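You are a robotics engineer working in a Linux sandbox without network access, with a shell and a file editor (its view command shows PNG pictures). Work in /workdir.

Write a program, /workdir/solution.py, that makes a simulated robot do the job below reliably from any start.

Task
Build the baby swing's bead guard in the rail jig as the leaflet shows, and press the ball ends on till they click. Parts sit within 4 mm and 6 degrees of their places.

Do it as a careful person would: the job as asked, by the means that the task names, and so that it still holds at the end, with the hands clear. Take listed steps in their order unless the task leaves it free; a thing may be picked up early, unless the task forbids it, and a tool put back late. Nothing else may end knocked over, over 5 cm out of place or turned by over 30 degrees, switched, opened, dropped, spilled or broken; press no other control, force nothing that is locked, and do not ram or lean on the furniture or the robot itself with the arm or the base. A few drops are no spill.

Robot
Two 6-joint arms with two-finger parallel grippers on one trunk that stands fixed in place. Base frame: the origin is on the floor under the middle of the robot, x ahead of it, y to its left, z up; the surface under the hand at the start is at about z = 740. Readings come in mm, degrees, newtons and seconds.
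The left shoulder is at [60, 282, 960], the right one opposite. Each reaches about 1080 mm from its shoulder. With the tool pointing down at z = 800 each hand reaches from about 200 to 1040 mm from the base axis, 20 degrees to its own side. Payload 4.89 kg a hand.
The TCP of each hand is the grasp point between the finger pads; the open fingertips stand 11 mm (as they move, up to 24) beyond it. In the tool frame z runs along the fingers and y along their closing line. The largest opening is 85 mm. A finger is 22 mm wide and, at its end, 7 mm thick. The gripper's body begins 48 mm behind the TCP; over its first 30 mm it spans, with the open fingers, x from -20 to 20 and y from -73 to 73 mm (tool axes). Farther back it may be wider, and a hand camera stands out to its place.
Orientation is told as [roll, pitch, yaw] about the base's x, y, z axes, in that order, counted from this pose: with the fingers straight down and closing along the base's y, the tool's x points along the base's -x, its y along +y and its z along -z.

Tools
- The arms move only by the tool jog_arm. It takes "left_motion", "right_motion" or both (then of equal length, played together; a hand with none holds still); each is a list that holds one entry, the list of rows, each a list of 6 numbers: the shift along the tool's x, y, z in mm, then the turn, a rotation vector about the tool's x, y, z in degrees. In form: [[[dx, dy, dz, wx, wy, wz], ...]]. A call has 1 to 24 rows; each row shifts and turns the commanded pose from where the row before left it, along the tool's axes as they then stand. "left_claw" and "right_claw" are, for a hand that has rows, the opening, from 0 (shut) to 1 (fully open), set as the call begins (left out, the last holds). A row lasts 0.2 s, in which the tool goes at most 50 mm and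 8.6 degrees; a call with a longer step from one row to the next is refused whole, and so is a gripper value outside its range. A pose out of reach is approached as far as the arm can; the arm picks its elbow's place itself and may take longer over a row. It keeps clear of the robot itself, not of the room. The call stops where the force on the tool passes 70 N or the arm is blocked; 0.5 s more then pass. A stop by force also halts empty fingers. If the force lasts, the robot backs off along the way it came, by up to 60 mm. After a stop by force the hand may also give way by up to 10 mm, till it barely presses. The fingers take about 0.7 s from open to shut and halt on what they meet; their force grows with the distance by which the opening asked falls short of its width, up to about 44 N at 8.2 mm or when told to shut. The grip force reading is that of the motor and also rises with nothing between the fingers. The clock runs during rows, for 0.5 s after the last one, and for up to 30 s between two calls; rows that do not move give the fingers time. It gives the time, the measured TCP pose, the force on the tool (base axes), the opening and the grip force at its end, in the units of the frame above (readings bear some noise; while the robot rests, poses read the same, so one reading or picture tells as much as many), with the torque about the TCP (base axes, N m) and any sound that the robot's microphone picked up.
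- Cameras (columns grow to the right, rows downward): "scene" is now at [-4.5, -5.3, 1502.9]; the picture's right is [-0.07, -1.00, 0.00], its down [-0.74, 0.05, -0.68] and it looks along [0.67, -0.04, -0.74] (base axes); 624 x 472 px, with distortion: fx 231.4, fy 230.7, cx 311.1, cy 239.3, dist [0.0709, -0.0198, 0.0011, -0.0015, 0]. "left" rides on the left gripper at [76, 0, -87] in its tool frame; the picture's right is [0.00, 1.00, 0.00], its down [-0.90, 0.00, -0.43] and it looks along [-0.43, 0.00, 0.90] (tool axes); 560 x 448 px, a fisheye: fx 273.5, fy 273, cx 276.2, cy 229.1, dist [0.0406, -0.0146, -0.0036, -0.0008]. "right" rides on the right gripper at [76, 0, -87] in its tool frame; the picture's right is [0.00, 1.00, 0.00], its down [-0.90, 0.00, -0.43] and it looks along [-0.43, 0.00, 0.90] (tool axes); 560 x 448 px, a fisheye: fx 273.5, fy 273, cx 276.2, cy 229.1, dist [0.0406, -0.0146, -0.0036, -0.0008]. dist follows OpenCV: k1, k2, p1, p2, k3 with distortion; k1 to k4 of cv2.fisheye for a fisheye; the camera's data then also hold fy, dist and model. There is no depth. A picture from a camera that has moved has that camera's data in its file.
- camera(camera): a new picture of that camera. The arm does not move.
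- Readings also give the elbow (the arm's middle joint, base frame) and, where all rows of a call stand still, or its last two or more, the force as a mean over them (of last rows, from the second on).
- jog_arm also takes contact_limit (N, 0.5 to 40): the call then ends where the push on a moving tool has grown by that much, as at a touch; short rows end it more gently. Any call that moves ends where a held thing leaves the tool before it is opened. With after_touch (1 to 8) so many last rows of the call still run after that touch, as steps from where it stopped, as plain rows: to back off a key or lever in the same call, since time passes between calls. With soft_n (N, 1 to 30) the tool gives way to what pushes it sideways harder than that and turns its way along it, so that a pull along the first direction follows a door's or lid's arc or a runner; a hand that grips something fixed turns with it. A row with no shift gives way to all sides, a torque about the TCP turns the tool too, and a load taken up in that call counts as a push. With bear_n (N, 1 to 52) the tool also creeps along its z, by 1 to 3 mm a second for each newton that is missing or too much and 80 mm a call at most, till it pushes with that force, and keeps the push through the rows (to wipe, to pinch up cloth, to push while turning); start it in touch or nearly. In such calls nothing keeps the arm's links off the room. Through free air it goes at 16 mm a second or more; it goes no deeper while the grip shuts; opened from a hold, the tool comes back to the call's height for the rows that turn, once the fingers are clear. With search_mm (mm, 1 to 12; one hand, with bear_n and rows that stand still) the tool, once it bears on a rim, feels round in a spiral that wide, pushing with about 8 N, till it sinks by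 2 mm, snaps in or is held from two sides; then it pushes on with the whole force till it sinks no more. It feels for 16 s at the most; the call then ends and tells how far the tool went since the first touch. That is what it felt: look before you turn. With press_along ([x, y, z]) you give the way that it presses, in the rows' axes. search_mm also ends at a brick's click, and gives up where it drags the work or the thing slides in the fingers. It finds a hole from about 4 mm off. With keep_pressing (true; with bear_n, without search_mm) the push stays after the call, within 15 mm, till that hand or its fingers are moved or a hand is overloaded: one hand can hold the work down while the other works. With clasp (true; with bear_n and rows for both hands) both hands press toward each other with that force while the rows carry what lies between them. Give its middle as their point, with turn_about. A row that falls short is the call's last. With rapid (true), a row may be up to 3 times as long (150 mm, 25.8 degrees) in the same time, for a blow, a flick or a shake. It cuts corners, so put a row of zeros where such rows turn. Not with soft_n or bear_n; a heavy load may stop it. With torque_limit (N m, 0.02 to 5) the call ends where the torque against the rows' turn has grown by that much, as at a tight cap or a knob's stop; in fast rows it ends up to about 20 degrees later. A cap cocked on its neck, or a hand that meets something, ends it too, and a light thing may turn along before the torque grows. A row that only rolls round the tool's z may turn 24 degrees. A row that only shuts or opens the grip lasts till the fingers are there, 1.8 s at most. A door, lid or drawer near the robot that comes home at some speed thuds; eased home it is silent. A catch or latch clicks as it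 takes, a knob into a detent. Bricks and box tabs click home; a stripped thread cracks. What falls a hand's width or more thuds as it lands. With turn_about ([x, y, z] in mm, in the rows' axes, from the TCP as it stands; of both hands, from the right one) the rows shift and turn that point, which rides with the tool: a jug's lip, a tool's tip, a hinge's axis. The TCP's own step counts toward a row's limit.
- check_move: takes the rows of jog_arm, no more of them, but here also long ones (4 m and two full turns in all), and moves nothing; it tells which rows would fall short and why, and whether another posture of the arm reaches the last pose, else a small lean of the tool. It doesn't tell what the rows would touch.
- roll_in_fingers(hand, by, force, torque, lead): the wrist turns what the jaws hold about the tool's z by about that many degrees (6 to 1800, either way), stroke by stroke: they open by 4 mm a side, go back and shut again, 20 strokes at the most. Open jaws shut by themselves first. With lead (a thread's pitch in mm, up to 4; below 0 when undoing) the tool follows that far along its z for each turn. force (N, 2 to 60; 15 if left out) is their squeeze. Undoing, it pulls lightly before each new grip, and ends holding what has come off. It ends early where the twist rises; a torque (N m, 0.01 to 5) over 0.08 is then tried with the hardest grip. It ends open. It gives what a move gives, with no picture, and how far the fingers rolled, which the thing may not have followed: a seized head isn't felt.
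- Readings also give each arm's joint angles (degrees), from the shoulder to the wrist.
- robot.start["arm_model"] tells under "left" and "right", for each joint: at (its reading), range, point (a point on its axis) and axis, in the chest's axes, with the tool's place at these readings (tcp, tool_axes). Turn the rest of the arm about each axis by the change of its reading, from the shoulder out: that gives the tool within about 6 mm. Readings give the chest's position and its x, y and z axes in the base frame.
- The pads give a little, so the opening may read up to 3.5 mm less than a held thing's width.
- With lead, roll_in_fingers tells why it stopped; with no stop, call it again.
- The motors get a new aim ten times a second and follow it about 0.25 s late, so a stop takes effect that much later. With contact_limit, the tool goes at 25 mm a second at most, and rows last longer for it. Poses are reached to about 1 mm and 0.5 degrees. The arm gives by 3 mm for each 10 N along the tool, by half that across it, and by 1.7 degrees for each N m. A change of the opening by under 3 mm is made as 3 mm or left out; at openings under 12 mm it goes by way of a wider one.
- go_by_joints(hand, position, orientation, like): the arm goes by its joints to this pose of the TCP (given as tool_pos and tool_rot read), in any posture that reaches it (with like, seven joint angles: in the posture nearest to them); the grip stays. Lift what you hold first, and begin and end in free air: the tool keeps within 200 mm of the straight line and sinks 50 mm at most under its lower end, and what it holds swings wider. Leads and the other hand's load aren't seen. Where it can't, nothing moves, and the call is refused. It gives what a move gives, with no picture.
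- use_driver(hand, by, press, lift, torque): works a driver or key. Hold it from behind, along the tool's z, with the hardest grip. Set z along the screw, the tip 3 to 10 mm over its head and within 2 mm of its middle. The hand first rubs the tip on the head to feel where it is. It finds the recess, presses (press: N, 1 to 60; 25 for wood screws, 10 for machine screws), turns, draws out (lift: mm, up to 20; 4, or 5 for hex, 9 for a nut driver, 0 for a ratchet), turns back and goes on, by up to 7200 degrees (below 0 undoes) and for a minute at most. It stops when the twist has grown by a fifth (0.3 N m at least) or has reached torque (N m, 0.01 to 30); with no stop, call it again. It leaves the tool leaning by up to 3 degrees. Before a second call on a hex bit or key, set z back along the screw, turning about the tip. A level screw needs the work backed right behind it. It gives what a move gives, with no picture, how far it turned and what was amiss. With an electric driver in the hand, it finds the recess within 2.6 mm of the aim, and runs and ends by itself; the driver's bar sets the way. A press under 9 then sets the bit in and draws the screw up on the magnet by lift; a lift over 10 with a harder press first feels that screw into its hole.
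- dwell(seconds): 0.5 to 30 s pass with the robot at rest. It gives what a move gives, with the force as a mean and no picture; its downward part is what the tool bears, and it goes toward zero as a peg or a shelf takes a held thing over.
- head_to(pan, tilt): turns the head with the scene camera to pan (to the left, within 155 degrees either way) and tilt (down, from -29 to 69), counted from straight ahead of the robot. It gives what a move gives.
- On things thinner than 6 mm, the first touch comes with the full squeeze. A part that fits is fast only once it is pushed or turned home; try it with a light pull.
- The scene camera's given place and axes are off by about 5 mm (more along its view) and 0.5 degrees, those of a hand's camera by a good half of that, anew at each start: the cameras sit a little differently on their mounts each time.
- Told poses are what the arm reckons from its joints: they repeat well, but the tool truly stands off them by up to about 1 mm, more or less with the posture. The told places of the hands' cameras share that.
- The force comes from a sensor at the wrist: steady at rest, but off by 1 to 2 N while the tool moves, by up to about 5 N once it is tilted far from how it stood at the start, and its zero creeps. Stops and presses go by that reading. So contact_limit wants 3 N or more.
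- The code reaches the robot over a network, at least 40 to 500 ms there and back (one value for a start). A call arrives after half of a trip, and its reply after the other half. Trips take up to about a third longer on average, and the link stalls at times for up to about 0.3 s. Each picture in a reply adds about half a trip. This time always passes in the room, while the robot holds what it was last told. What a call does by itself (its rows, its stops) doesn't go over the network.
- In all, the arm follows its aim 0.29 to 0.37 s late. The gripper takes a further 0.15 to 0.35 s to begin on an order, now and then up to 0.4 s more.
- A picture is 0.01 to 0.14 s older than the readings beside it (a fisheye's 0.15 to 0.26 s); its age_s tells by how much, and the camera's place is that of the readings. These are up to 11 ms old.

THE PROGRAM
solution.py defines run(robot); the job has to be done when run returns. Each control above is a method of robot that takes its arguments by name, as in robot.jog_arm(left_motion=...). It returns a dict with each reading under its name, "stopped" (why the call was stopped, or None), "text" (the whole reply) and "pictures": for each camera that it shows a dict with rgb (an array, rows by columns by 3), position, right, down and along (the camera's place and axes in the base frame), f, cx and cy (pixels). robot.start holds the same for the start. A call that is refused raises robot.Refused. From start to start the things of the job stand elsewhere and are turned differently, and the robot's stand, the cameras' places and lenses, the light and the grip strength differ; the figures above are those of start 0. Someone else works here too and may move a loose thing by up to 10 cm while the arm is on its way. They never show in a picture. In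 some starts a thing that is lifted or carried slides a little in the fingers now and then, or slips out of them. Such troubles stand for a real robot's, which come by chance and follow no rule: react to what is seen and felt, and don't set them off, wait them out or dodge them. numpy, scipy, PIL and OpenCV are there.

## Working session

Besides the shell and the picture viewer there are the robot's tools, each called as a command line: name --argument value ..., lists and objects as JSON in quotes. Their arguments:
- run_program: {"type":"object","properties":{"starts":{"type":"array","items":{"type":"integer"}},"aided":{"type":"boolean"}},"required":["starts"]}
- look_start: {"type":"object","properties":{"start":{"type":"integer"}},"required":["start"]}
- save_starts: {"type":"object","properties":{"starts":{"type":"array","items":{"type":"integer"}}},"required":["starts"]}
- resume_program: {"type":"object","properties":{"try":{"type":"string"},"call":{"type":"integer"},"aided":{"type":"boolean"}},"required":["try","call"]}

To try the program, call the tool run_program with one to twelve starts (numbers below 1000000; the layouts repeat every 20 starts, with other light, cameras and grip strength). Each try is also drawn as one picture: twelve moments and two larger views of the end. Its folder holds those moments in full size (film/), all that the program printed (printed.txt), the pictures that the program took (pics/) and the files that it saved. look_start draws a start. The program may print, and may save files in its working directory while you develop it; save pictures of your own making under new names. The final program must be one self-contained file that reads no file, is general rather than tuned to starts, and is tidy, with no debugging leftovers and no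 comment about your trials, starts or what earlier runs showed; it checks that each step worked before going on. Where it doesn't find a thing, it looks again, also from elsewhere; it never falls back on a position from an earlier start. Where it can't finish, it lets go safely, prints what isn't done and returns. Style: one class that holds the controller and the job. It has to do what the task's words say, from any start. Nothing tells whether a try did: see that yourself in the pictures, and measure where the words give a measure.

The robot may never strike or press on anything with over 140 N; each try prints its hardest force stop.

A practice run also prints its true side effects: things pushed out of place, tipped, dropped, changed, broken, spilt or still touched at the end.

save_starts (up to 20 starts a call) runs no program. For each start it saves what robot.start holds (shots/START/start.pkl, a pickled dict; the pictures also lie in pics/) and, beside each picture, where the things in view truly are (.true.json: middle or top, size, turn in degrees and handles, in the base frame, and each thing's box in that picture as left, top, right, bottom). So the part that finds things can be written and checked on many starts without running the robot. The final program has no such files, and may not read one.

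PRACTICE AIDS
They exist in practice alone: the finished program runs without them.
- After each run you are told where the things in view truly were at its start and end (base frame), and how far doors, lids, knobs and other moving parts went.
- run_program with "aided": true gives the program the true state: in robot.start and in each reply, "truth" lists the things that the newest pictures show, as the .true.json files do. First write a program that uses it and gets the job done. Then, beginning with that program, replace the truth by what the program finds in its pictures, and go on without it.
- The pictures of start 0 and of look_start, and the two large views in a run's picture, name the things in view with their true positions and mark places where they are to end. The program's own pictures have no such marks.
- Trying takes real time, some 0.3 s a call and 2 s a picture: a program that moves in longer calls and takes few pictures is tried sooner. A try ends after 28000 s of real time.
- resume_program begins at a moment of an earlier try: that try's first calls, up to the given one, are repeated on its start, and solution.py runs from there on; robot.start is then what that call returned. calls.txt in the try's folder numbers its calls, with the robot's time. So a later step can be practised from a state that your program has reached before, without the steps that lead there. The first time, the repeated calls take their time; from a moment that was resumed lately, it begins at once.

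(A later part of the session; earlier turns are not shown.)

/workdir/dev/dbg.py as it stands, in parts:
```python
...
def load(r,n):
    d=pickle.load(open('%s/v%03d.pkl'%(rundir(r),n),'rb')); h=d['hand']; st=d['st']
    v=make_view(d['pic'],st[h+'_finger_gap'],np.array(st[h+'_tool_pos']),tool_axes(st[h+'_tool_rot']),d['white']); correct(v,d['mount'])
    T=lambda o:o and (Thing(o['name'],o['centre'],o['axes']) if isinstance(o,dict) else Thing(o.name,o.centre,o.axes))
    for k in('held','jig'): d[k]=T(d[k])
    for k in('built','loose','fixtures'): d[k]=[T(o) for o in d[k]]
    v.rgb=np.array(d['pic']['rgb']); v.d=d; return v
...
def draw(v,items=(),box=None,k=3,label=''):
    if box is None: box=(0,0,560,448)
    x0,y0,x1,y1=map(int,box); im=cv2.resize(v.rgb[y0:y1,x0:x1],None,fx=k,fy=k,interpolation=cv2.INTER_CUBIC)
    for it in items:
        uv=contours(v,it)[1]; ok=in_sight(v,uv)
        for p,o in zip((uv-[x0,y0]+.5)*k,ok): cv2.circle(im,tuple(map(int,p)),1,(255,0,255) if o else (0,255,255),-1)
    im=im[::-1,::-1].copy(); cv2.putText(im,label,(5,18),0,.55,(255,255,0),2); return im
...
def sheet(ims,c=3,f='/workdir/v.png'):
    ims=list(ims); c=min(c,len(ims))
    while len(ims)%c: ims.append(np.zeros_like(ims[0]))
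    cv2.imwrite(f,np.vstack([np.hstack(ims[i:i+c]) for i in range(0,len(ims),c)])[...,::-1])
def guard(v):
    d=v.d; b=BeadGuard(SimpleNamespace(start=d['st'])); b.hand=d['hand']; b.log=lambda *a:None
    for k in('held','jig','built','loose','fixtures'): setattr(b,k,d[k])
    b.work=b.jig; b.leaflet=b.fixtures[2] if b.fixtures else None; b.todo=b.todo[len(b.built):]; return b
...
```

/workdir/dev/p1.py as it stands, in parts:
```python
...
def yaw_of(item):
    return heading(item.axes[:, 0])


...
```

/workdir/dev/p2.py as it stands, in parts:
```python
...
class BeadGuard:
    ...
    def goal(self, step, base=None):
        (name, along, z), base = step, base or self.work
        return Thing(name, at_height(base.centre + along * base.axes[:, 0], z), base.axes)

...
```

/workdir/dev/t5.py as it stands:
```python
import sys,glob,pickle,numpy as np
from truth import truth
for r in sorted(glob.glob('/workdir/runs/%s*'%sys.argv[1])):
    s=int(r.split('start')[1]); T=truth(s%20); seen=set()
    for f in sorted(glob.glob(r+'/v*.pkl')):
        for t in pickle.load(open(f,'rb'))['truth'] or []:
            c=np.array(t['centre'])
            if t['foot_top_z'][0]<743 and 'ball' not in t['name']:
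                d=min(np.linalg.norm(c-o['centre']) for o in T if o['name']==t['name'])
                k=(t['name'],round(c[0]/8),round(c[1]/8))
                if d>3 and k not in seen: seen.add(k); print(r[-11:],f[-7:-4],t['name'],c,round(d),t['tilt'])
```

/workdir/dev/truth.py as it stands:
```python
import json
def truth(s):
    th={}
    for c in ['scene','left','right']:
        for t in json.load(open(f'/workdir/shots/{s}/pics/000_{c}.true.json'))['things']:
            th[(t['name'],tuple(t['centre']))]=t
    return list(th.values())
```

run_program --starts '[8,9,10,12,13,14,15,16,17,18,19,21]' --aided true

```text
start 8: the program ran to its end; ended at 842 s after 431 calls; force stops 0; side effects: none; picture: runs/019_start8/film.png
truly, at the start (base frame, mm): dark bottom rail middle [513.0, -17.0, 753.0], turned -86.0 degrees; green disc bead middle [383.0, -177.0, 748.0], turned 36.0 degrees; blue barrel bead middle [728.0, -215.0, 753.0], turned -35.0 degrees; green disc bead middle [583.0, 296.0, 748.0], turned 94.0 degrees; plain barrel bead middle [472.0, 322.0, 753.0], turned 147.0 degrees; yellow disc bead middle [431.0, 41.0, 748.0], turned 127.0 degrees; plain barrel bead middle [427.0, 170.0, 753.0], turned 30.0 degrees; red cube bead middle [513.0, 155.0, 753.0], turned 98.0 degrees; plain barrel bead middle [634.0, 260.0, 753.0], turned -5.0 degrees; red cube bead middle [453.0, -116.0, 753.0], turned 51.0 degrees; blue barrel bead middle [371.0, -81.0, 753.0], turned -169.0 degrees; red cube bead middle [384.0, 233.0, 753.0], turned 164.0 degrees; blue barrel bead middle [443.0, 105.0, 753.0], turned -86.0 degrees; pale top rail middle [695.0, 7.0, 750.0], turned -107.0 degrees; guard spindle middle [523.0, -212.0, 821.0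], turned -84.0 degrees; guard spindle middle [568.0, -208.0, 821.0], turned -84.0 degrees
truly, at the end (base frame, mm): dark bottom rail middle [601.0, 29.0, 765.0], turned -90.0 degrees; green disc bead middle [601.0, -51.0, 786.0], turned 0.0 degrees; blue barrel bead middle [601.0, 29.0, 791.0], turned -64.0 degrees; green disc bead middle [601.0, 110.0, 786.0], turned 68.0 degrees; plain barrel bead middle [601.0, 110.0, 807.0], turned 115.0 degrees; yellow disc bead middle [601.0, 29.0, 812.0], turned 83.0 degrees; plain barrel bead middle [601.0, 29.0, 833.0], turned 4.0 degrees; red cube bead middle [601.0, 110.0, 833.0], turned 89.0 degrees; plain barrel bead middle [601.0, -51.0, 807.0], turned -8.0 degrees; red cube bead middle [601.0, 29.0, 859.0], turned 90.0 degrees; blue barrel bead middle [601.0, -51.0, 859.0], turned -170.0 degrees; red cube bead middle [601.0, -51.0, 833.0], turned 179.0 degrees; blue barrel bead middle [600.0, 109.0, 859.0], turned -86.0 degrees; pale top rail middle [600.0, 29.0, 882.0], turned -90.0 degrees; guard spindle middle [601.0, -51.0, 830.0], turned -82.0 degrees; guard spindle middle [601.0, 29.0, 830.0], turned -83.0 degrees
The bead guard is built.

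start 9: the program ran to its end; ended at 821 s after 512 calls; force stops 0; side effects: none; picture: runs/019_start9/film.png
truly, at the start (base frame, mm): dark bottom rail middle [642.0, -86.0, 753.0], turned -70.0 degrees; green disc bead middle [857.0, -351.0, 748.0], turned 166.0 degrees; blue barrel bead middle [990.0, -312.0, 753.0], turned 34.0 degrees; green disc bead middle [515.0, 74.0, 748.0], turned 61.0 degrees; plain barrel bead middle [873.0, 284.0, 753.0], turned -29.0 degrees; yellow disc bead middle [511.0, 154.0, 748.0], turned 109.0 degrees; plain barrel bead middle [589.0, 119.0, 753.0], turned 87.0 degrees; red cube bead middle [582.0, 233.0, 753.0], turned -112.0 degrees; plain barrel bead middle [788.0, 289.0, 753.0], turned 66.0 degrees; red cube bead middle [762.0, 218.0, 753.0], turned -36.0 degrees; blue barrel bead middle [486.0, -143.0, 753.0], turned 34.0 degrees; red cube bead middle [1005.0, 251.0, 753.0], turned -55.0 degrees; blue barrel bead middle [930.0, -285.0, 753.0], turned -83.0 degrees; pale top rail middle [847.0, 32.0, 750.0], turned 103.0 degrees; guard spindle middle [760.0, -242.0, 821.0], turned -98.0 degrees; guard spindle middle [805.0, -248.0, 821.0], turned -98.0 degrees
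truly, at the end (base frame, mm): dark bottom rail middle [749.0, -19.0, 765.0], turned 90.0 degrees; green disc bead middle [749.0, -99.0, 786.0], turned 144.0 degrees; blue barrel bead middle [749.0, -99.0, 859.0], turned 18.0 degrees; green disc bead middle [749.0, 61.0, 786.0], turned 24.0 degrees; plain barrel bead middle [749.0, -19.0, 833.0], turned -35.0 degrees; yellow disc bead middle [749.0, -19.0, 812.0], turned 75.0 degrees; plain barrel bead middle [749.0, 61.0, 807.0], turned 83.0 degrees; red cube bead middle [749.0, 61.0, 833.0], turned -90.0 degrees; plain barrel bead middle [749.0, -99.0, 807.0], turned 64.0 degrees; red cube bead middle [749.0, -99.0, 833.0], turned 1.0 degrees; blue barrel bead middle [749.0, -19.0, 791.0], turned 36.0 degrees; red cube bead middle [748.0, -19.0, 859.0], turned 0.0 degrees; blue barrel bead middle [749.0, 61.0, 859.0], turned -83.0 degrees; pale top rail middle [749.0, -19.0, 882.0], turned 90.0 degrees; guard spindle middle [749.0, -19.0, 830.0], turned -101.0 degrees; guard spindle middle [749.0, -99.0, 830.0], turned -99.0 degrees
Setback: the ball is not where it was.
The bead guard is built.

start 10: the program ran to its end; ended at 666 s after 454 calls; force stops 0; side effects: none; picture: runs/019_start10/film.png
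truly, at the start (base frame, mm): dark bottom rail middle [603.0, -12.0, 753.0], turned 88.0 degrees; green disc bead middle [738.0, -264.0, 748.0], turned -31.0 degrees; blue barrel bead middle [611.0, -188.0, 753.0], turned -130.0 degrees; green disc bead middle [937.0, 337.0, 748.0], turned -46.0 degrees; plain barrel bead middle [782.0, 219.0, 753.0], turned -83.0 degrees; yellow disc bead middle [779.0, 331.0, 748.0], turned 133.0 degrees; plain barrel bead middle [579.0, 193.0, 753.0], turned -114.0 degrees; red cube bead middle [447.0, 239.0, 753.0], turned -95.0 degrees; plain barrel bead middle [487.0, 375.0, 753.0], turned -101.0 degrees; red cube bead middle [588.0, 276.0, 753.0], turned 157.0 degrees; blue barrel bead middle [491.0, 72.0, 753.0], turned -3.0 degrees; red cube bead middle [497.0, 280.0, 753.0], turned 33.0 degrees; blue barrel bead middle [544.0, 6.0, 753.0], turned 150.0 degrees; pale top rail middle [815.0, 51.0, 750.0], turned -101.0 degrees; guard spindle middle [736.0, -179.0, 821.0], turned -85.0 degrees; guard spindle middle [780.0, -175.0, 821.0], turned -85.0 degrees
truly, at the end (base frame, mm): dark bottom rail middle [700.0, 31.0, 765.0], turned 90.0 degrees; green disc bead middle [701.0, 111.0, 786.0], turned -40.0 degrees; blue barrel bead middle [700.0, -49.0, 859.0], turned -129.0 degrees; green disc bead middle [700.0, -49.0, 786.0], turned -47.0 degrees; plain barrel bead middle [700.0, -49.0, 807.0], turned -101.0 degrees; yellow disc bead middle [700.0, 31.0, 812.0], turned 100.0 degrees; plain barrel bead middle [700.0, 111.0, 807.0], turned -117.0 degrees; red cube bead middle [700.0, 111.0, 833.0], turned -90.0 degrees; plain barrel bead middle [700.0, 31.0, 833.0], turned -131.0 degrees; red cube bead middle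 [700.0, -49.0, 833.0], turned 180.0 degrees; blue barrel bead middle [700.0, 31.0, 791.0], turned -8.0 degrees; red cube bead middle [701.0, 31.0, 859.0], turned 1.0 degrees; blue barrel bead middle [701.0, 110.0, 859.0], turned 149.0 degrees; pale top rail middle [700.0, 31.0, 882.0], turned -90.0 degrees; guard spindle middle [700.0, 31.0, 830.0], turned -87.0 degrees; guard spindle middle [700.0, 111.0, 830.0], turned -84.0 degrees
The bead guard is built.

start 12: the program ran to its end; ended at 742 s after 367 calls; force stops 0; side effects: none; picture: runs/019_start12/film.png
truly, at the start (base frame, mm): dark bottom rail middle [485.0, 102.0, 753.0], turned 97.0 degrees; green disc bead middle [707.0, -212.0, 748.0], turned 85.0 degrees; blue barrel bead middle [759.0, -325.0, 753.0], turned 73.0 degrees; green disc bead middle [387.0, 120.0, 748.0], turned 67.0 degrees; plain barrel bead middle [463.0, 362.0, 753.0], turned 35.0 degrees; yellow disc bead middle [670.0, 361.0, 748.0], turned 108.0 degrees; plain barrel bead middle [422.0, 298.0, 753.0], turned -52.0 degrees; red cube bead middle [654.0, 250.0, 753.0], turned 112.0 degrees; plain barrel bead middle [774.0, 311.0, 753.0], turned 147.0 degrees; red cube bead middle [596.0, 278.0, 753.0], turned 168.0 degrees; blue barrel bead middle [416.0, -171.0, 753.0], turned 39.0 degrees; red cube bead middle [711.0, 204.0, 753.0], turned 125.0 degrees; blue barrel bead middle [486.0, -63.0, 753.0], turned 13.0 degrees; pale top rail middle [693.0, 25.0, 750.0], turned -98.0 degrees; guard spindle middle [551.0, -191.0, 821.0], turned -92.0 degrees; guard spindle middle [595.0, -192.0, 821.0], turned -92.0 degrees
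truly, at the end (base frame, mm): dark bottom rail middle [600.0, 31.0, 765.0], turned 90.0 degrees; green disc bead middle [707.0, -212.0, 748.0], turned 85.0 degrees; blue barrel bead middle [759.0, -325.0, 753.0], turned 73.0 degrees; green disc bead middle [387.0, 120.0, 748.0], turned 67.0 degrees; plain barrel bead middle [463.0, 362.0, 753.0], turned 35.0 degrees; yellow disc bead middle [670.0, 361.0, 748.0], turned 108.0 degrees; plain barrel bead middle [422.0, 298.0, 753.0], turned -52.0 degrees; red cube bead middle [655.0, 253.0, 753.0], turned 107.0 degrees; plain barrel bead middle [774.0, 311.0, 753.0], turned 147.0 degrees; red cube bead middle [596.0, 278.0, 753.0], turned 168.0 degrees; blue barrel bead middle [416.0, -171.0, 753.0], turned 39.0 degrees; red cube bead middle [711.0, 204.0, 753.0], turned 125.0 degrees; blue barrel bead middle [486.0, -63.0, 753.0], turned 13.0 degrees; pale top rail middle [693.0, 25.0, 750.0], turned -98.0 degrees; guard spindle middle [599.0, 111.0, 830.0], turned -101.0 degrees; guard spindle middle [616.0, 238.0, 745.0], turned 82.0 degrees
Setback: the spindle is not seen in its place.
Setback: the spindle is not seen in its place.
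Setback: the spindle does not go in.
Setback: the spindle is not where it was.
Setback: the spindle is not where it was.
Setback: the spindle is not where it was.
Not fitted: spindle, spindle, spindle, green disc, blue barrel, green disc, plain barrel, yellow disc, plain barrel, red cube, plain barrel, red cube, blue barrel, red cube, blue barrel, pale rail, ball, ball, ball

start 13: the program ran to its end; ended at 794 s after 538 calls; force stops 0; side effects: none; picture: runs/019_start13/film.png
truly, at the start (base frame, mm): dark bottom rail middle [415.0, -115.0, 753.0], turned -173.0 degrees; green disc bead middle [567.0, -187.0, 748.0], turned -79.0 degrees; blue barrel bead middle [723.0, -336.0, 753.0], turned 128.0 degrees; green disc bead middle [738.0, 264.0, 748.0], turned 131.0 degrees; plain barrel bead middle [615.0, 349.0, 753.0], turned -100.0 degrees; yellow disc bead middle [836.0, 342.0, 748.0], turned 97.0 degrees; plain barrel bead middle [524.0, 114.0, 753.0], turned -45.0 degrees; red cube bead middle [534.0, 375.0, 753.0], turned 112.0 degrees; plain barrel bead middle [481.0, 216.0, 753.0], turned 55.0 degrees; red cube bead middle [735.0, 371.0, 753.0], turned 44.0 degrees; blue barrel bead middle [480.0, 49.0, 753.0], turned -139.0 degrees; red cube bead middle [578.0, 234.0, 753.0], turned -60.0 degrees; blue barrel bead middle [559.0, -371.0, 753.0], turned -69.0 degrees; pale top rail middle [757.0, 30.0, 750.0], turned -89.0 degrees; guard spindle middle [693.0, -204.0, 821.0], turned -89.0 degrees; guard spindle middle [738.0, -203.0, 821.0], turned -89.0 degrees
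truly, at the end (base frame, mm): dark bottom rail middle [649.0, 31.0, 765.0], turned 90.0 degrees; green disc bead middle [650.0, 111.0, 786.0], turned -106.0 degrees; blue barrel bead middle [649.0, 31.0, 791.0], turned 114.0 degrees; green disc bead middle [649.0, -49.0, 786.0], turned 99.0 degrees; plain barrel bead middle [650.0, 31.0, 833.0], turned -130.0 degrees; yellow disc bead middle [650.0, 31.0, 812.0], turned 92.0 degrees; plain barrel bead middle [650.0, -49.0, 807.0], turned -42.0 degrees; red cube bead middle [650.0, 110.0, 833.0], turned 90.0 degrees; plain barrel bead middle [650.0, 111.0, 807.0], turned 58.0 degrees; red cube bead middle [650.0, 31.0, 859.0], turned 3.0 degrees; blue barrel bead middle [649.0, -49.0, 859.0], turned -140.0 degrees; red cube bead middle [650.0, -49.0, 833.0], turned -87.0 degrees; blue barrel bead middle [650.0, 110.0, 859.0], turned -69.0 degrees; pale top rail middle [650.0, 31.0, 882.0], turned 90.0 degrees; guard spindle middle [649.0, -49.0, 830.0], turned -92.0 degrees; guard spindle middle [650.0, 31.0, 830.0], turned -91.0 degrees
Setback: the plain barrel is not seen in its place.
Setback: no plain barrel is in sight and in reach.
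Setback: no plain barrel is in sight and in reach.
Setback: no plain barrel is in sight and in reach.
The bead guard is built.

start 14: the program ran to its end; ended at 900 s after 453 calls; force stops 0; side effects: none; picture: runs/019_start14/film.png
truly, at the start (base frame, mm): dark bottom rail middle [573.0, -87.0, 753.0], turned -88.0 degrees; green disc bead middle [399.0, -189.0, 748.0], turned 143.0 degrees; blue barrel bead middle [849.0, -344.0, 753.0], turned 92.0 degrees; green disc bead middle [600.0, 161.0, 748.0], turned -57.0 degrees; plain barrel bead middle [714.0, 229.0, 753.0], turned -97.0 degrees; yellow disc bead middle [444.0, 225.0, 748.0], turned 35.0 degrees; plain barrel bead middle [488.0, -80.0, 753.0], turned -63.0 degrees; red cube bead middle [808.0, 106.0, 753.0], turned -91.0 degrees; plain barrel bead middle [835.0, 216.0, 753.0], turned 84.0 degrees; red cube bead middle [432.0, -72.0, 753.0], turned -84.0 degrees; blue barrel bead middle [494.0, -183.0, 753.0], turned 176.0 degrees; red cube bead middle [774.0, 194.0, 753.0], turned 80.0 degrees; blue barrel bead middle [788.0, -428.0, 753.0], turned 39.0 degrees; pale top rail middle [790.0, -63.0, 750.0], turned -91.0 degrees; guard spindle middle [647.0, -283.0, 821.0], turned -104.0 degrees; guard spindle middle [691.0, -294.0, 821.0], turned -104.0 degrees
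truly, at the end (base frame, mm): dark bottom rail middle [700.0, -70.0, 765.0], turned -90.0 degrees; green disc bead middle [701.0, 10.0, 786.0], turned 121.0 degrees; blue barrel bead middle [700.0, -151.0, 859.0], turned 92.0 degrees; green disc bead middle [700.0, -150.0, 786.0], turned -88.0 degrees; plain barrel bead middle [701.0, 10.0, 807.0], turned -106.0 degrees; yellow disc bead middle [701.0, -71.0, 812.0], turned -1.0 degrees; plain barrel bead middle [700.0, -150.0, 807.0], turned -58.0 degrees; red cube bead middle [700.0, -70.0, 859.0], turned 180.0 degrees; plain barrel bead middle [700.0, -70.0, 833.0], turned 78.0 degrees; red cube bead middle [701.0, 10.0, 833.0], turned -90.0 degrees; blue barrel bead middle [701.0, -70.0, 791.0], turned 173.0 degrees; red cube bead middle [700.0, -150.0, 833.0], turned 89.0 degrees; blue barrel bead middle [700.0, 10.0, 859.0], turned 39.0 degrees; pale top rail middle [700.0, -70.0, 882.0], turned 90.0 degrees; guard spindle middle [700.0, -150.0, 830.0], turned -105.0 degrees; guard spindle middle [700.0, -70.0, 830.0], turned -103.0 degrees
Setback: the plain barrel is not seen in its place.
The bead guard is built.

start 15: the program ran to its end; ended at 893 s after 510 calls; force stops 0; side effects: none; picture: runs/019_start15/film.png
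truly, at the start (base frame, mm): dark bottom rail middle [486.0, -19.0, 753.0], turned -91.0 degrees; green disc bead middle [459.0, -246.0, 748.0], turned 56.0 degrees; blue barrel bead middle [596.0, -300.0, 753.0], turned 61.0 degrees; green disc bead middle [591.0, 227.0, 748.0], turned 70.0 degrees; plain barrel bead middle [485.0, 178.0, 753.0], turned -126.0 degrees; yellow disc bead middle [357.0, -107.0, 748.0], turned -173.0 degrees; plain barrel bead middle [332.0, 146.0, 753.0], turned 91.0 degrees; red cube bead middle [382.0, 90.0, 753.0], turned 75.0 degrees; plain barrel bead middle [767.0, 272.0, 753.0], turned -32.0 degrees; red cube bead middle [398.0, 231.0, 753.0], turned -65.0 degrees; blue barrel bead middle [860.0, -357.0, 753.0], turned -114.0 degrees; red cube bead middle [671.0, 231.0, 753.0], turned -103.0 degrees; blue barrel bead middle [416.0, -330.0, 753.0], turned -15.0 degrees; pale top rail middle [691.0, 58.0, 750.0], turned -94.0 degrees; guard spindle middle [697.0, -260.0, 821.0], turned -79.0 degrees; guard spindle middle [741.0, -252.0, 821.0], turned -79.0 degrees
truly, at the end (base frame, mm): dark bottom rail middle [600.0, -19.0, 765.0], turned -90.0 degrees; green disc bead middle [601.0, 61.0, 786.0], turned 57.0 degrees; blue barrel bead middle [601.0, 61.0, 859.0], turned 61.0 degrees; green disc bead middle [600.0, -99.0, 786.0], turned 44.0 degrees; plain barrel bead middle [601.0, 60.0, 807.0], turned -121.0 degrees; yellow disc bead middle [600.0, -19.0, 812.0], turned 164.0 degrees; plain barrel bead middle [599.0, -100.0, 807.0], turned 93.0 degrees; red cube bead middle [600.0, -100.0, 833.0], turned 90.0 degrees; plain barrel bead middle [600.0, -20.0, 833.0], turned 30.0 degrees; red cube bead middle [600.0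, -20.0, 859.0], turned -90.0 degrees; blue barrel bead middle [600.0, -100.0, 859.0], turned -114.0 degrees; red cube bead middle [601.0, 61.0, 833.0], turned -91.0 degrees; blue barrel bead middle [600.0, -19.0, 791.0], turned -5.0 degrees; pale top rail middle [600.0, -20.0, 882.0], turned -91.0 degrees; ball end middle [599.0, -100.0, 905.0], turned -170.0 degrees; ball end middle [601.0, 61.0, 905.0], turned 98.0 degrees
Setback: the dark rail is not where it was.
The bead guard is built.

start 16: the program ran to its end; ended at 799 s after 490 calls; force stops 0; side effects: none; picture: runs/019_start16/film.png
truly, at the start (base frame, mm): dark bottom rail middle [407.0, 106.0, 753.0], turned 176.0 degrees; green disc bead middle [457.0, 8.0, 748.0], turned 179.0 degrees; blue barrel bead middle [379.0, -21.0, 753.0], turned 99.0 degrees; green disc bead middle [654.0, 221.0, 748.0], turned -82.0 degrees; plain barrel bead middle [490.0, 216.0, 753.0], turned 15.0 degrees; yellow disc bead middle [781.0, 346.0, 748.0], turned 164.0 degrees; plain barrel bead middle [413.0, 204.0, 753.0], turned -148.0 degrees; red cube bead middle [532.0, 329.0, 753.0], turned -99.0 degrees; plain barrel bead middle [600.0, 314.0, 753.0], turned -19.0 degrees; red cube bead middle [524.0, -104.0, 753.0], turned -61.0 degrees; blue barrel bead middle [445.0, -175.0, 753.0], turned 154.0 degrees; red cube bead middle [405.0, 349.0, 753.0], turned -25.0 degrees; blue barrel bead middle [632.0, -350.0, 753.0], turned 136.0 degrees; pale top rail middle [721.0, -43.0, 750.0], turned -92.0 degrees; guard spindle middle [563.0, -184.0, 821.0], turned -82.0 degrees; guard spindle middle [608.0, -178.0, 821.0], turned -82.0 degrees
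truly, at the end (base frame, mm): dark bottom rail middle [600.0, 29.0, 765.0], turned 90.0 degrees; green disc bead middle [600.0, 109.0, 786.0], turned 136.0 degrees; blue barrel bead middle [599.0, 29.0, 791.0], turned 106.0 degrees; green disc bead middle [599.0, -51.0, 786.0], turned -136.0 degrees; plain barrel bead middle [599.0, -51.0, 807.0], turned 14.0 degrees; yellow disc bead middle [600.0, 28.0, 812.0], turned 158.0 degrees; plain barrel bead middle [600.0, 29.0, 833.0], turned -146.0 degrees; red cube bead middle [600.0, 109.0, 833.0], turned -91.0 degrees; plain barrel bead middle [600.0, 109.0, 807.0], turned -19.0 degrees; red cube bead middle [600.0, 29.0, 859.0], turned -90.0 degrees; blue barrel bead middle [600.0, -52.0, 859.0], turned 153.0 degrees; red cube bead middle [600.0, -51.0, 833.0], turned 0.0 degrees; blue barrel bead middle [600.0, 109.0, 859.0], turned 136.0 degrees; pale top rail middle [600.0, 29.0, 882.0], turned -90.0 degrees; guard spindle middle [599.0, -51.0, 830.0], turned -87.0 degrees; ball end middle [600.0, -51.0, 905.0], turned -34.0 degrees
Setback: the plain barrel is not seen in its place.
Setback: no plain barrel is in sight and in reach.
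Setback: no plain barrel is in sight and in reach.
The bead guard is built.

start 17: the program ran to its end; ended at 946 s after 507 calls; force stops 0; side effects: none; picture: runs/019_start17/film.png
truly, at the start (base frame, mm): dark bottom rail middle [406.0, 28.0, 753.0], turned -103.0 degrees; green disc bead middle [755.0, -397.0, 748.0], turned 64.0 degrees; blue barrel bead middle [724.0, -227.0, 753.0], turned 65.0 degrees; green disc bead middle [442.0, 322.0, 748.0], turned -175.0 degrees; plain barrel bead middle [709.0, 298.0, 753.0], turned -9.0 degrees; yellow disc bead middle [638.0, 226.0, 748.0], turned 37.0 degrees; plain barrel bead middle [884.0, 285.0, 753.0], turned -57.0 degrees; red cube bead middle [615.0, 316.0, 753.0], turned 14.0 degrees; plain barrel bead middle [565.0, 260.0, 753.0], turned 54.0 degrees; red cube bead middle [592.0, 157.0, 753.0], turned 125.0 degrees; blue barrel bead middle [655.0, -400.0, 753.0], turned -16.0 degrees; red cube bead middle [500.0, 109.0, 753.0], turned -62.0 degrees; blue barrel bead middle [320.0, -326.0, 753.0], turned -95.0 degrees; pale top rail middle [689.0, -54.0, 750.0], turned -78.0 degrees; guard spindle middle [530.0, -281.0, 821.0], turned -90.0 degrees; guard spindle middle [575.0, -281.0, 821.0], turned -90.0 degrees
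truly, at the end (base frame, mm): dark bottom rail middle [600.0, -20.0, 765.0], turned 90.0 degrees; green disc bead middle [600.0, 60.0, 786.0], turned 31.0 degrees; blue barrel bead middle [601.0, -99.0, 859.0], turned 95.0 degrees; green disc bead middle [600.0, -100.0, 786.0], turned 166.0 degrees; plain barrel bead middle [601.0, -100.0, 807.0], turned -13.0 degrees; yellow disc bead middle [601.0, -20.0, 812.0], turned 1.0 degrees; plain barrel bead middle [601.0, -20.0, 833.0], turned -56.0 degrees; red cube bead middle [601.0, 60.0, 833.0], turned 0.0 degrees; plain barrel bead middle [601.0, 60.0, 807.0], turned 60.0 degrees; red cube bead middle [601.0, -20.0, 859.0], turned 180.0 degrees; blue barrel bead middle [601.0, 60.0, 859.0], turned -15.0 degrees; red cube bead middle [600.0, -100.0, 833.0], turned -89.0 degrees; blue barrel bead middle [601.0, -20.0, 791.0], turned -101.0 degrees; pale top rail middle [601.0, -20.0, 882.0], turned 90.0 degrees; ball end middle [601.0, 60.0, 905.0], turned 170.0 degrees; ball end middle [601.0, -100.0, 905.0], turned 111.0 degrees
Setback: the spindle is not where it was.
Setback: no plain barrel is in sight and in reach.
The bead guard is built.

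start 18: the program ran to its end; ended at 720 s after 465 calls; force stops 0; side effects: none; picture: runs/019_start18/film.png
truly, at the start (base frame, mm): dark bottom rail middle [668.0, -22.0, 753.0], turned -95.0 degrees; green disc bead middle [664.0, -205.0, 748.0], turned 130.0 degrees; blue barrel bead middle [527.0, -413.0, 753.0], turned 67.0 degrees; green disc bead middle [620.0, 191.0, 748.0], turned 52.0 degrees; plain barrel bead middle [427.0, 106.0, 753.0], turned 78.0 degrees; yellow disc bead middle [540.0, -5.0, 748.0], turned -114.0 degrees; plain barrel bead middle [778.0, 281.0, 753.0], turned 13.0 degrees; red cube bead middle [921.0, 188.0, 753.0], turned -139.0 degrees; plain barrel bead middle [799.0, 182.0, 753.0], turned -155.0 degrees; red cube bead middle [872.0, 281.0, 753.0], turned -26.0 degrees; blue barrel bead middle [586.0, -67.0, 753.0], turned -147.0 degrees; red cube bead middle [696.0, 144.0, 753.0], turned -48.0 degrees; blue barrel bead middle [448.0, -327.0, 753.0], turned -28.0 degrees; pale top rail middle [848.0, -5.0, 750.0], turned -81.0 degrees; guard spindle middle [775.0, -305.0, 821.0], turned -77.0 degrees; guard spindle middle [818.0, -295.0, 821.0], turned -77.0 degrees
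truly, at the end (base frame, mm): dark bottom rail middle [751.0, -69.0, 765.0], turned -90.0 degrees; green disc bead middle [751.0, -149.0, 786.0], turned 119.0 degrees; blue barrel bead middle [751.0, 10.0, 859.0], turned 67.0 degrees; green disc bead middle [751.0, 10.0, 786.0], turned 35.0 degrees; plain barrel bead middle [752.0, -150.0, 807.0], turned 80.0 degrees; yellow disc bead middle [752.0, -70.0, 812.0], turned -146.0 degrees; plain barrel bead middle [752.0, -70.0, 833.0], turned -21.0 degrees; red cube bead middle [752.0, -70.0, 859.0], turned -89.0 degrees; plain barrel bead middle [752.0, 10.0, 807.0], turned -155.0 degrees; red cube bead middle [751.0, 11.0, 833.0], turned 1.0 degrees; blue barrel bead middle [751.0, -69.0, 791.0], turned -144.0 degrees; red cube bead middle [752.0, -150.0, 833.0], turned -90.0 degrees; blue barrel bead middle [751.0, -150.0, 859.0], turned -29.0 degrees; pale top rail middle [752.0, -70.0, 882.0], turned -90.0 degrees; guard spindle middle [751.0, -150.0, 830.0], turned -76.0 degrees; guard spindle middle [752.0, -70.0, 830.0], turned -77.0 degrees
Setback: the plain barrel is not seen in its place.
Setback: no plain barrel is in sight and in reach.
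The bead guard is built.

start 19: the program ran to its end; ended at 793 s after 462 calls; force stops 0; side effects: none; picture: runs/019_start19/film.png
truly, at the start (base frame, mm): dark bottom rail middle [399.0, -96.0, 753.0], turned -173.0 degrees; green disc bead middle [592.0, -296.0, 748.0], turned -8.0 degrees; blue barrel bead middle [413.0, -357.0, 753.0], turned 42.0 degrees; green disc bead middle [478.0, 8.0, 748.0], turned 154.0 degrees; plain barrel bead middle [301.0, -25.0, 753.0], turned -96.0 degrees; yellow disc bead middle [418.0, 212.0, 748.0], turned -174.0 degrees; plain barrel bead middle [335.0, 66.0, 753.0], turned -147.0 degrees; red cube bead middle [541.0, 189.0, 753.0], turned -177.0 degrees; plain barrel bead middle [631.0, 175.0, 753.0], turned 143.0 degrees; red cube bead middle [513.0, 111.0, 753.0], turned 54.0 degrees; blue barrel bead middle [484.0, -276.0, 753.0], turned -118.0 degrees; red cube bead middle [638.0, 237.0, 753.0], turned 124.0 degrees; blue barrel bead middle [756.0, -399.0, 753.0], turned 169.0 degrees; pale top rail middle [689.0, -5.0, 750.0], turned -92.0 degrees; guard spindle middle [673.0, -314.0, 821.0], turned -76.0 degrees; guard spindle middle [716.0, -303.0, 821.0], turned -76.0 degrees
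truly, at the end (base frame, mm): dark bottom rail middle [599.0, -69.0, 765.0], turned -90.0 degrees; green disc bead middle [599.0, -149.0, 786.0], turned -46.0 degrees; blue barrel bead middle [600.0, 11.0, 859.0], turned 46.0 degrees; green disc bead middle [599.0, 11.0, 786.0], turned 122.0 degrees; plain barrel bead middle [600.0, 11.0, 807.0], turned -108.0 degrees; yellow disc bead middle [600.0, -69.0, 812.0], turned 163.0 degrees; plain barrel bead middle [599.0, -149.0, 807.0], turned -176.0 degrees; red cube bead middle [600.0, 11.0, 833.0], turned -179.0 degrees; plain barrel bead middle [600.0, -69.0, 833.0], turned 82.0 degrees; red cube bead middle [600.0, -69.0, 859.0], turned 90.0 degrees; blue barrel bead middle [599.0, -69.0, 791.0], turned -125.0 degrees; red cube bead middle [599.0, -149.0, 833.0], turned 90.0 degrees; blue barrel bead middle [599.0, -149.0, 859.0], turned 168.0 degrees; pale top rail middle [599.0, -69.0, 882.0], turned 90.0 degrees; guard spindle middle [599.0, -149.0, 830.0], turned -77.0 degrees; guard spindle middle [599.0, -69.0, 830.0], turned -77.0 degrees
The bead guard is built.

start 21: the program ran to its end; ended at 745 s after 455 calls; force stops 0; side effects: none; picture: runs/019_start21/film.png
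truly, at the start (base frame, mm): dark bottom rail middle [508.0, 94.0, 753.0], turned -94.0 degrees; green disc bead middle [369.0, 150.0, 748.0], turned 94.0 degrees; blue barrel bead middle [717.0, -236.0, 753.0], turned 59.0 degrees; green disc bead middle [544.0, 303.0, 748.0], turned -168.0 degrees; plain barrel bead middle [784.0, 327.0, 753.0], turned -74.0 degrees; yellow disc bead middle [297.0, 257.0, 748.0], turned -160.0 degrees; plain barrel bead middle [425.0, 418.0, 753.0], turned 88.0 degrees; red cube bead middle [644.0, 287.0, 753.0], turned -61.0 degrees; plain barrel bead middle [423.0, 301.0, 753.0], turned -103.0 degrees; red cube bead middle [634.0, 354.0, 753.0], turned 25.0 degrees; blue barrel bead middle [456.0, -143.0, 753.0], turned 172.0 degrees; red cube bead middle [397.0, 236.0, 753.0], turned -90.0 degrees; blue barrel bead middle [481.0, -75.0, 753.0], turned -78.0 degrees; pale top rail middle [676.0, 120.0, 750.0], turned -92.0 degrees; guard spindle middle [552.0, -127.0, 821.0], turned -100.0 degrees; guard spindle middle [597.0, -135.0, 821.0], turned -100.0 degrees
truly, at the end (base frame, mm): dark bottom rail middle [600.0, 81.0, 765.0], turned 90.0 degrees; green disc bead middle [599.0, 161.0, 786.0], turned 68.0 degrees; blue barrel bead middle [600.0, 1.0, 859.0], turned 58.0 degrees; green disc bead middle [600.0, 1.0, 786.0], turned 157.0 degrees; plain barrel bead middle [599.0, 81.0, 833.0], turned 0.0 degrees; yellow disc bead middle [600.0, 81.0, 812.0], turned 170.0 degrees; plain barrel bead middle [599.0, 161.0, 807.0], turned 86.0 degrees; red cube bead middle [600.0, 81.0, 859.0], turned 0.0 degrees; plain barrel bead middle [600.0, 1.0, 807.0], turned -101.0 degrees; red cube bead middle [600.0, 1.0, 833.0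], turned 0.0 degrees; blue barrel bead middle [599.0, 81.0, 791.0], turned 132.0 degrees; red cube bead middle [599.0, 161.0, 833.0], turned -90.0 degrees; blue barrel bead middle [599.0, 162.0, 859.0], turned -78.0 degrees; pale top rail middle [599.0, 81.0, 882.0], turned 91.0 degrees; ball end middle [598.0, 161.0, 905.0], turned 56.0 degrees; ball end middle [600.0, 1.0, 905.0], turned -47.0 degrees
The bead guard is built.
```

```bash
cd /workdir; grep -v "travel\|found" runs/019_start12/log.txt | awk '/STEP .*spindle/{f=1} f' | grep -v "  view" | head -22 | cut -c1-125; for s in 9 15 17; do echo == $s; grep -B3 -m1 SETBACK runs/019_start$s/log.txt | grep -v travel| cut -c1-120; done; echo == 13; grep -B9 -m1 SETBACK runs/019_start13/log.txt | grep -v travel | cut -c1-120; cd dev; python t5.py 019 | head; grep -B1 "measure spindle.*830.5" ../runs/019_start12/log.txt | grep view | head -6 | tr '\n' ' '
```

```text
153 STEP ('spindle', 80) left cost 0 yaw 0/0 lean 0 shift 0 gap 24 [550.5,-191.1,821.5]
162   measure spindle [550.5,-190.9,821.5] d [0.0,0.2] 0.0 sup 0.47 seen 1.00 match 0.80
175   hold [-0.7,-0.2,49.6] d [-0.2,-0.2,1.3] [0.2,-0.3,0.0] sup 0.73 seen 0.54 gap 10.1
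175   sight [600.4,30.7,759.0] 90.0 sup 0.75 seen 0.95
181   heard None stopped in row 7 (left hand): the force on the tool changed by as much as was asked; the c [601.0,110.5,878.
181   lowered 0 [601.0,110.5,878.6,0.2,0.9,0.0] home 880.1 lowest 876.1
184   measure spindle [599.3,104.9,830.5] d [0.7,1.0] 90.0 sup 0.24 seen 1.00 match 0.52
188   measure spindle [598.6,103.8,830.5] d [0.0,0.0] 90.0 sup 0.00 seen 0.00 match 0.00
190   measure spindle [598.6,103.8,830.5] d [0.0,0.0] 90.0 sup 0.00 seen 0.00 match 0.00
190 SETBACK the spindle is not seen in its place
193   measure spindle [598.6,103.8,830.5] d [0.0,0.0] 90.0 sup 0.00 seen 0.00 match 0.00
195   measure spindle [598.6,103.8,830.5] d [0.0,0.0] 90.0 sup 0.00 seen 0.00 match 0.00
223   spindles [0.65, 0.67, 0.2]
223 STEP ('spindle', 80) left cost 0 yaw 0/0 lean 0 shift 0 gap 24 [595.5,-192.5,821.5]
238   measure spindle [595.4,-192.3,821.5] d [-0.1,0.1] 0.0 sup 0.56 seen 1.00 match 0.80
250   hold [-0.2,-0.7,48.3] d [-0.5,-0.7,1.0] [1.2,-0.8,0.0] sup 0.77 seen 0.58 gap 10.5
250   sight [605.3,26.7,759.0] 91.9 sup 0.50 seen 0.94
258   heard None stopped in row 3 (left hand): the force on the tool changed by as much as was asked; the c [604.8,105.2,908.
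258   lowered 0 [604.8,105.2,908.6,1.6,1.0,-0.2] home 878.8 lowest 874.8
260   heard None stopped in row 4 (left hand): the force on the tool changed by as much as was asked; the c [604.5,104.8,903.
260   lowered 1 [604.5,104.8,903.2,1.5,0.9,-0.2] home 878.8 lowest 874.8
278   searched [604.9,105.9,902.4,0.9,1.0,0.4] : [0.4, 1.1, -0.5] chest position: [0.1,
== 9
691   view 101
691   measure ball [777.4,-402.7,750.5] d [-2.7,0.2] 0.0 sup 0.06 seen 1.00 match 0.13
691 SETBACK the ball is not where it was
== 15
127   view 25
127   measure dark rail [485.0,-19.3,753.0] d [-0.1,-0.3] 88.5 sup 0.37 seen 1.00 match 0.43
127 SETBACK the dark rail is not where it was
== 17
256   view 37
256   measure spindle [530.2,-280.2,821.5] d [0.2,1.0] 0.0 sup 0.33 seen 1.00 match 0.91
256 SETBACK the spindle is not where it was
== 13
421   lowered 0 [650.8,30.2,860.8,0.2,1.0,-30.2] home 847.5 lowest 861.0
424   view 71
424   measure plain barrel [650.3,29.3,833.0] d [0.2,-0.1] 90.1 sup 0.41 seen 0.67 match 0.86
427   view 72
427   measure plain barrel [650.0,30.1,833.0] d [-0.2,0.7] 90.1 sup 0.47 seen 0.36 match 0.86
429   view 73
429   measure plain barrel [649.6,29.4,833.0] d [-0.5,0.1] 90.1 sup 0.39 seen 0.34 match 0.96
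429 SETBACK the plain barrel is not seen in its place
019_start12 065 red cube bead [655. 253. 753.] 3 0
019_start12 065 guard spindle [616. 238. 745.] 437 90
019_start15 025 dark bottom rail [530.  19. 753.] 58 0
184   view 32 188   view 33 190   view 34 193   view 35 195   view 36 370   view 50 
```

```bash
cd /workdir/dev; grep -n "jig\|sight" ../runs/019_start12/log.txt | head -4 | cut -c1-100; python - <<'E'
from dbg import *
ims=[]
v=load('019_start12',21); ims.append(draw(v,[v.d['jig']],k=1,label='12: jig as surveyed'))
print(v.d['jig'].centre,yaw_of(v.d['jig']))
for r,n in(('019_start12',33),('019_start13',71),('019_start13',72),('019_start9',101),('019_start17',37)):
    v=load(r,n); b=guard(v); ims.append(draw(v,[b.goal(b.todo[0],b.jig)] if n not in(101,37) else [],k=1,label=r[4:]+' %d'%n))
sheet(ims)
E
grep "found ball" ../runs/019_start9/log.txt | cut -c1-80
```

```text
86:109   sight [600.1,29.9,759.0] 89.9 sup 0.97 seen 1.00
118:175   sight [600.4,30.7,759.0] 90.0 sup 0.75 seen 0.95
181:250   sight [605.3,26.7,759.0] 91.9 sup 0.50 seen 0.94
195:300   sight [599.1,30.5,759.0] 90.2 sup 0.59 seen 0.91
[598.60203053  23.80123205 759.        ] 90.008228712555
31   found ball [620.3,-387.0,750.5] 0.0 q 0.85
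31   found ball [777.0,-404.1,750.5] 0.0 q 0.85
31   found ball [650.5,-257.8,750.5] 0.0 q 0.80
93   found ball [651.3,-257.9,750.5] 0.0 q 0.70
93   found ball [780.0,-402.9,750.5] 0.0 q 0.69
93   found ball [625.0,-382.6,750.5] 0.0 q 0.63
724   found ball [625.0,-382.5,750.5] 0.0 q 0.69
724   found ball [712.8,-339.3,750.5] 0.0 q 0.37
```

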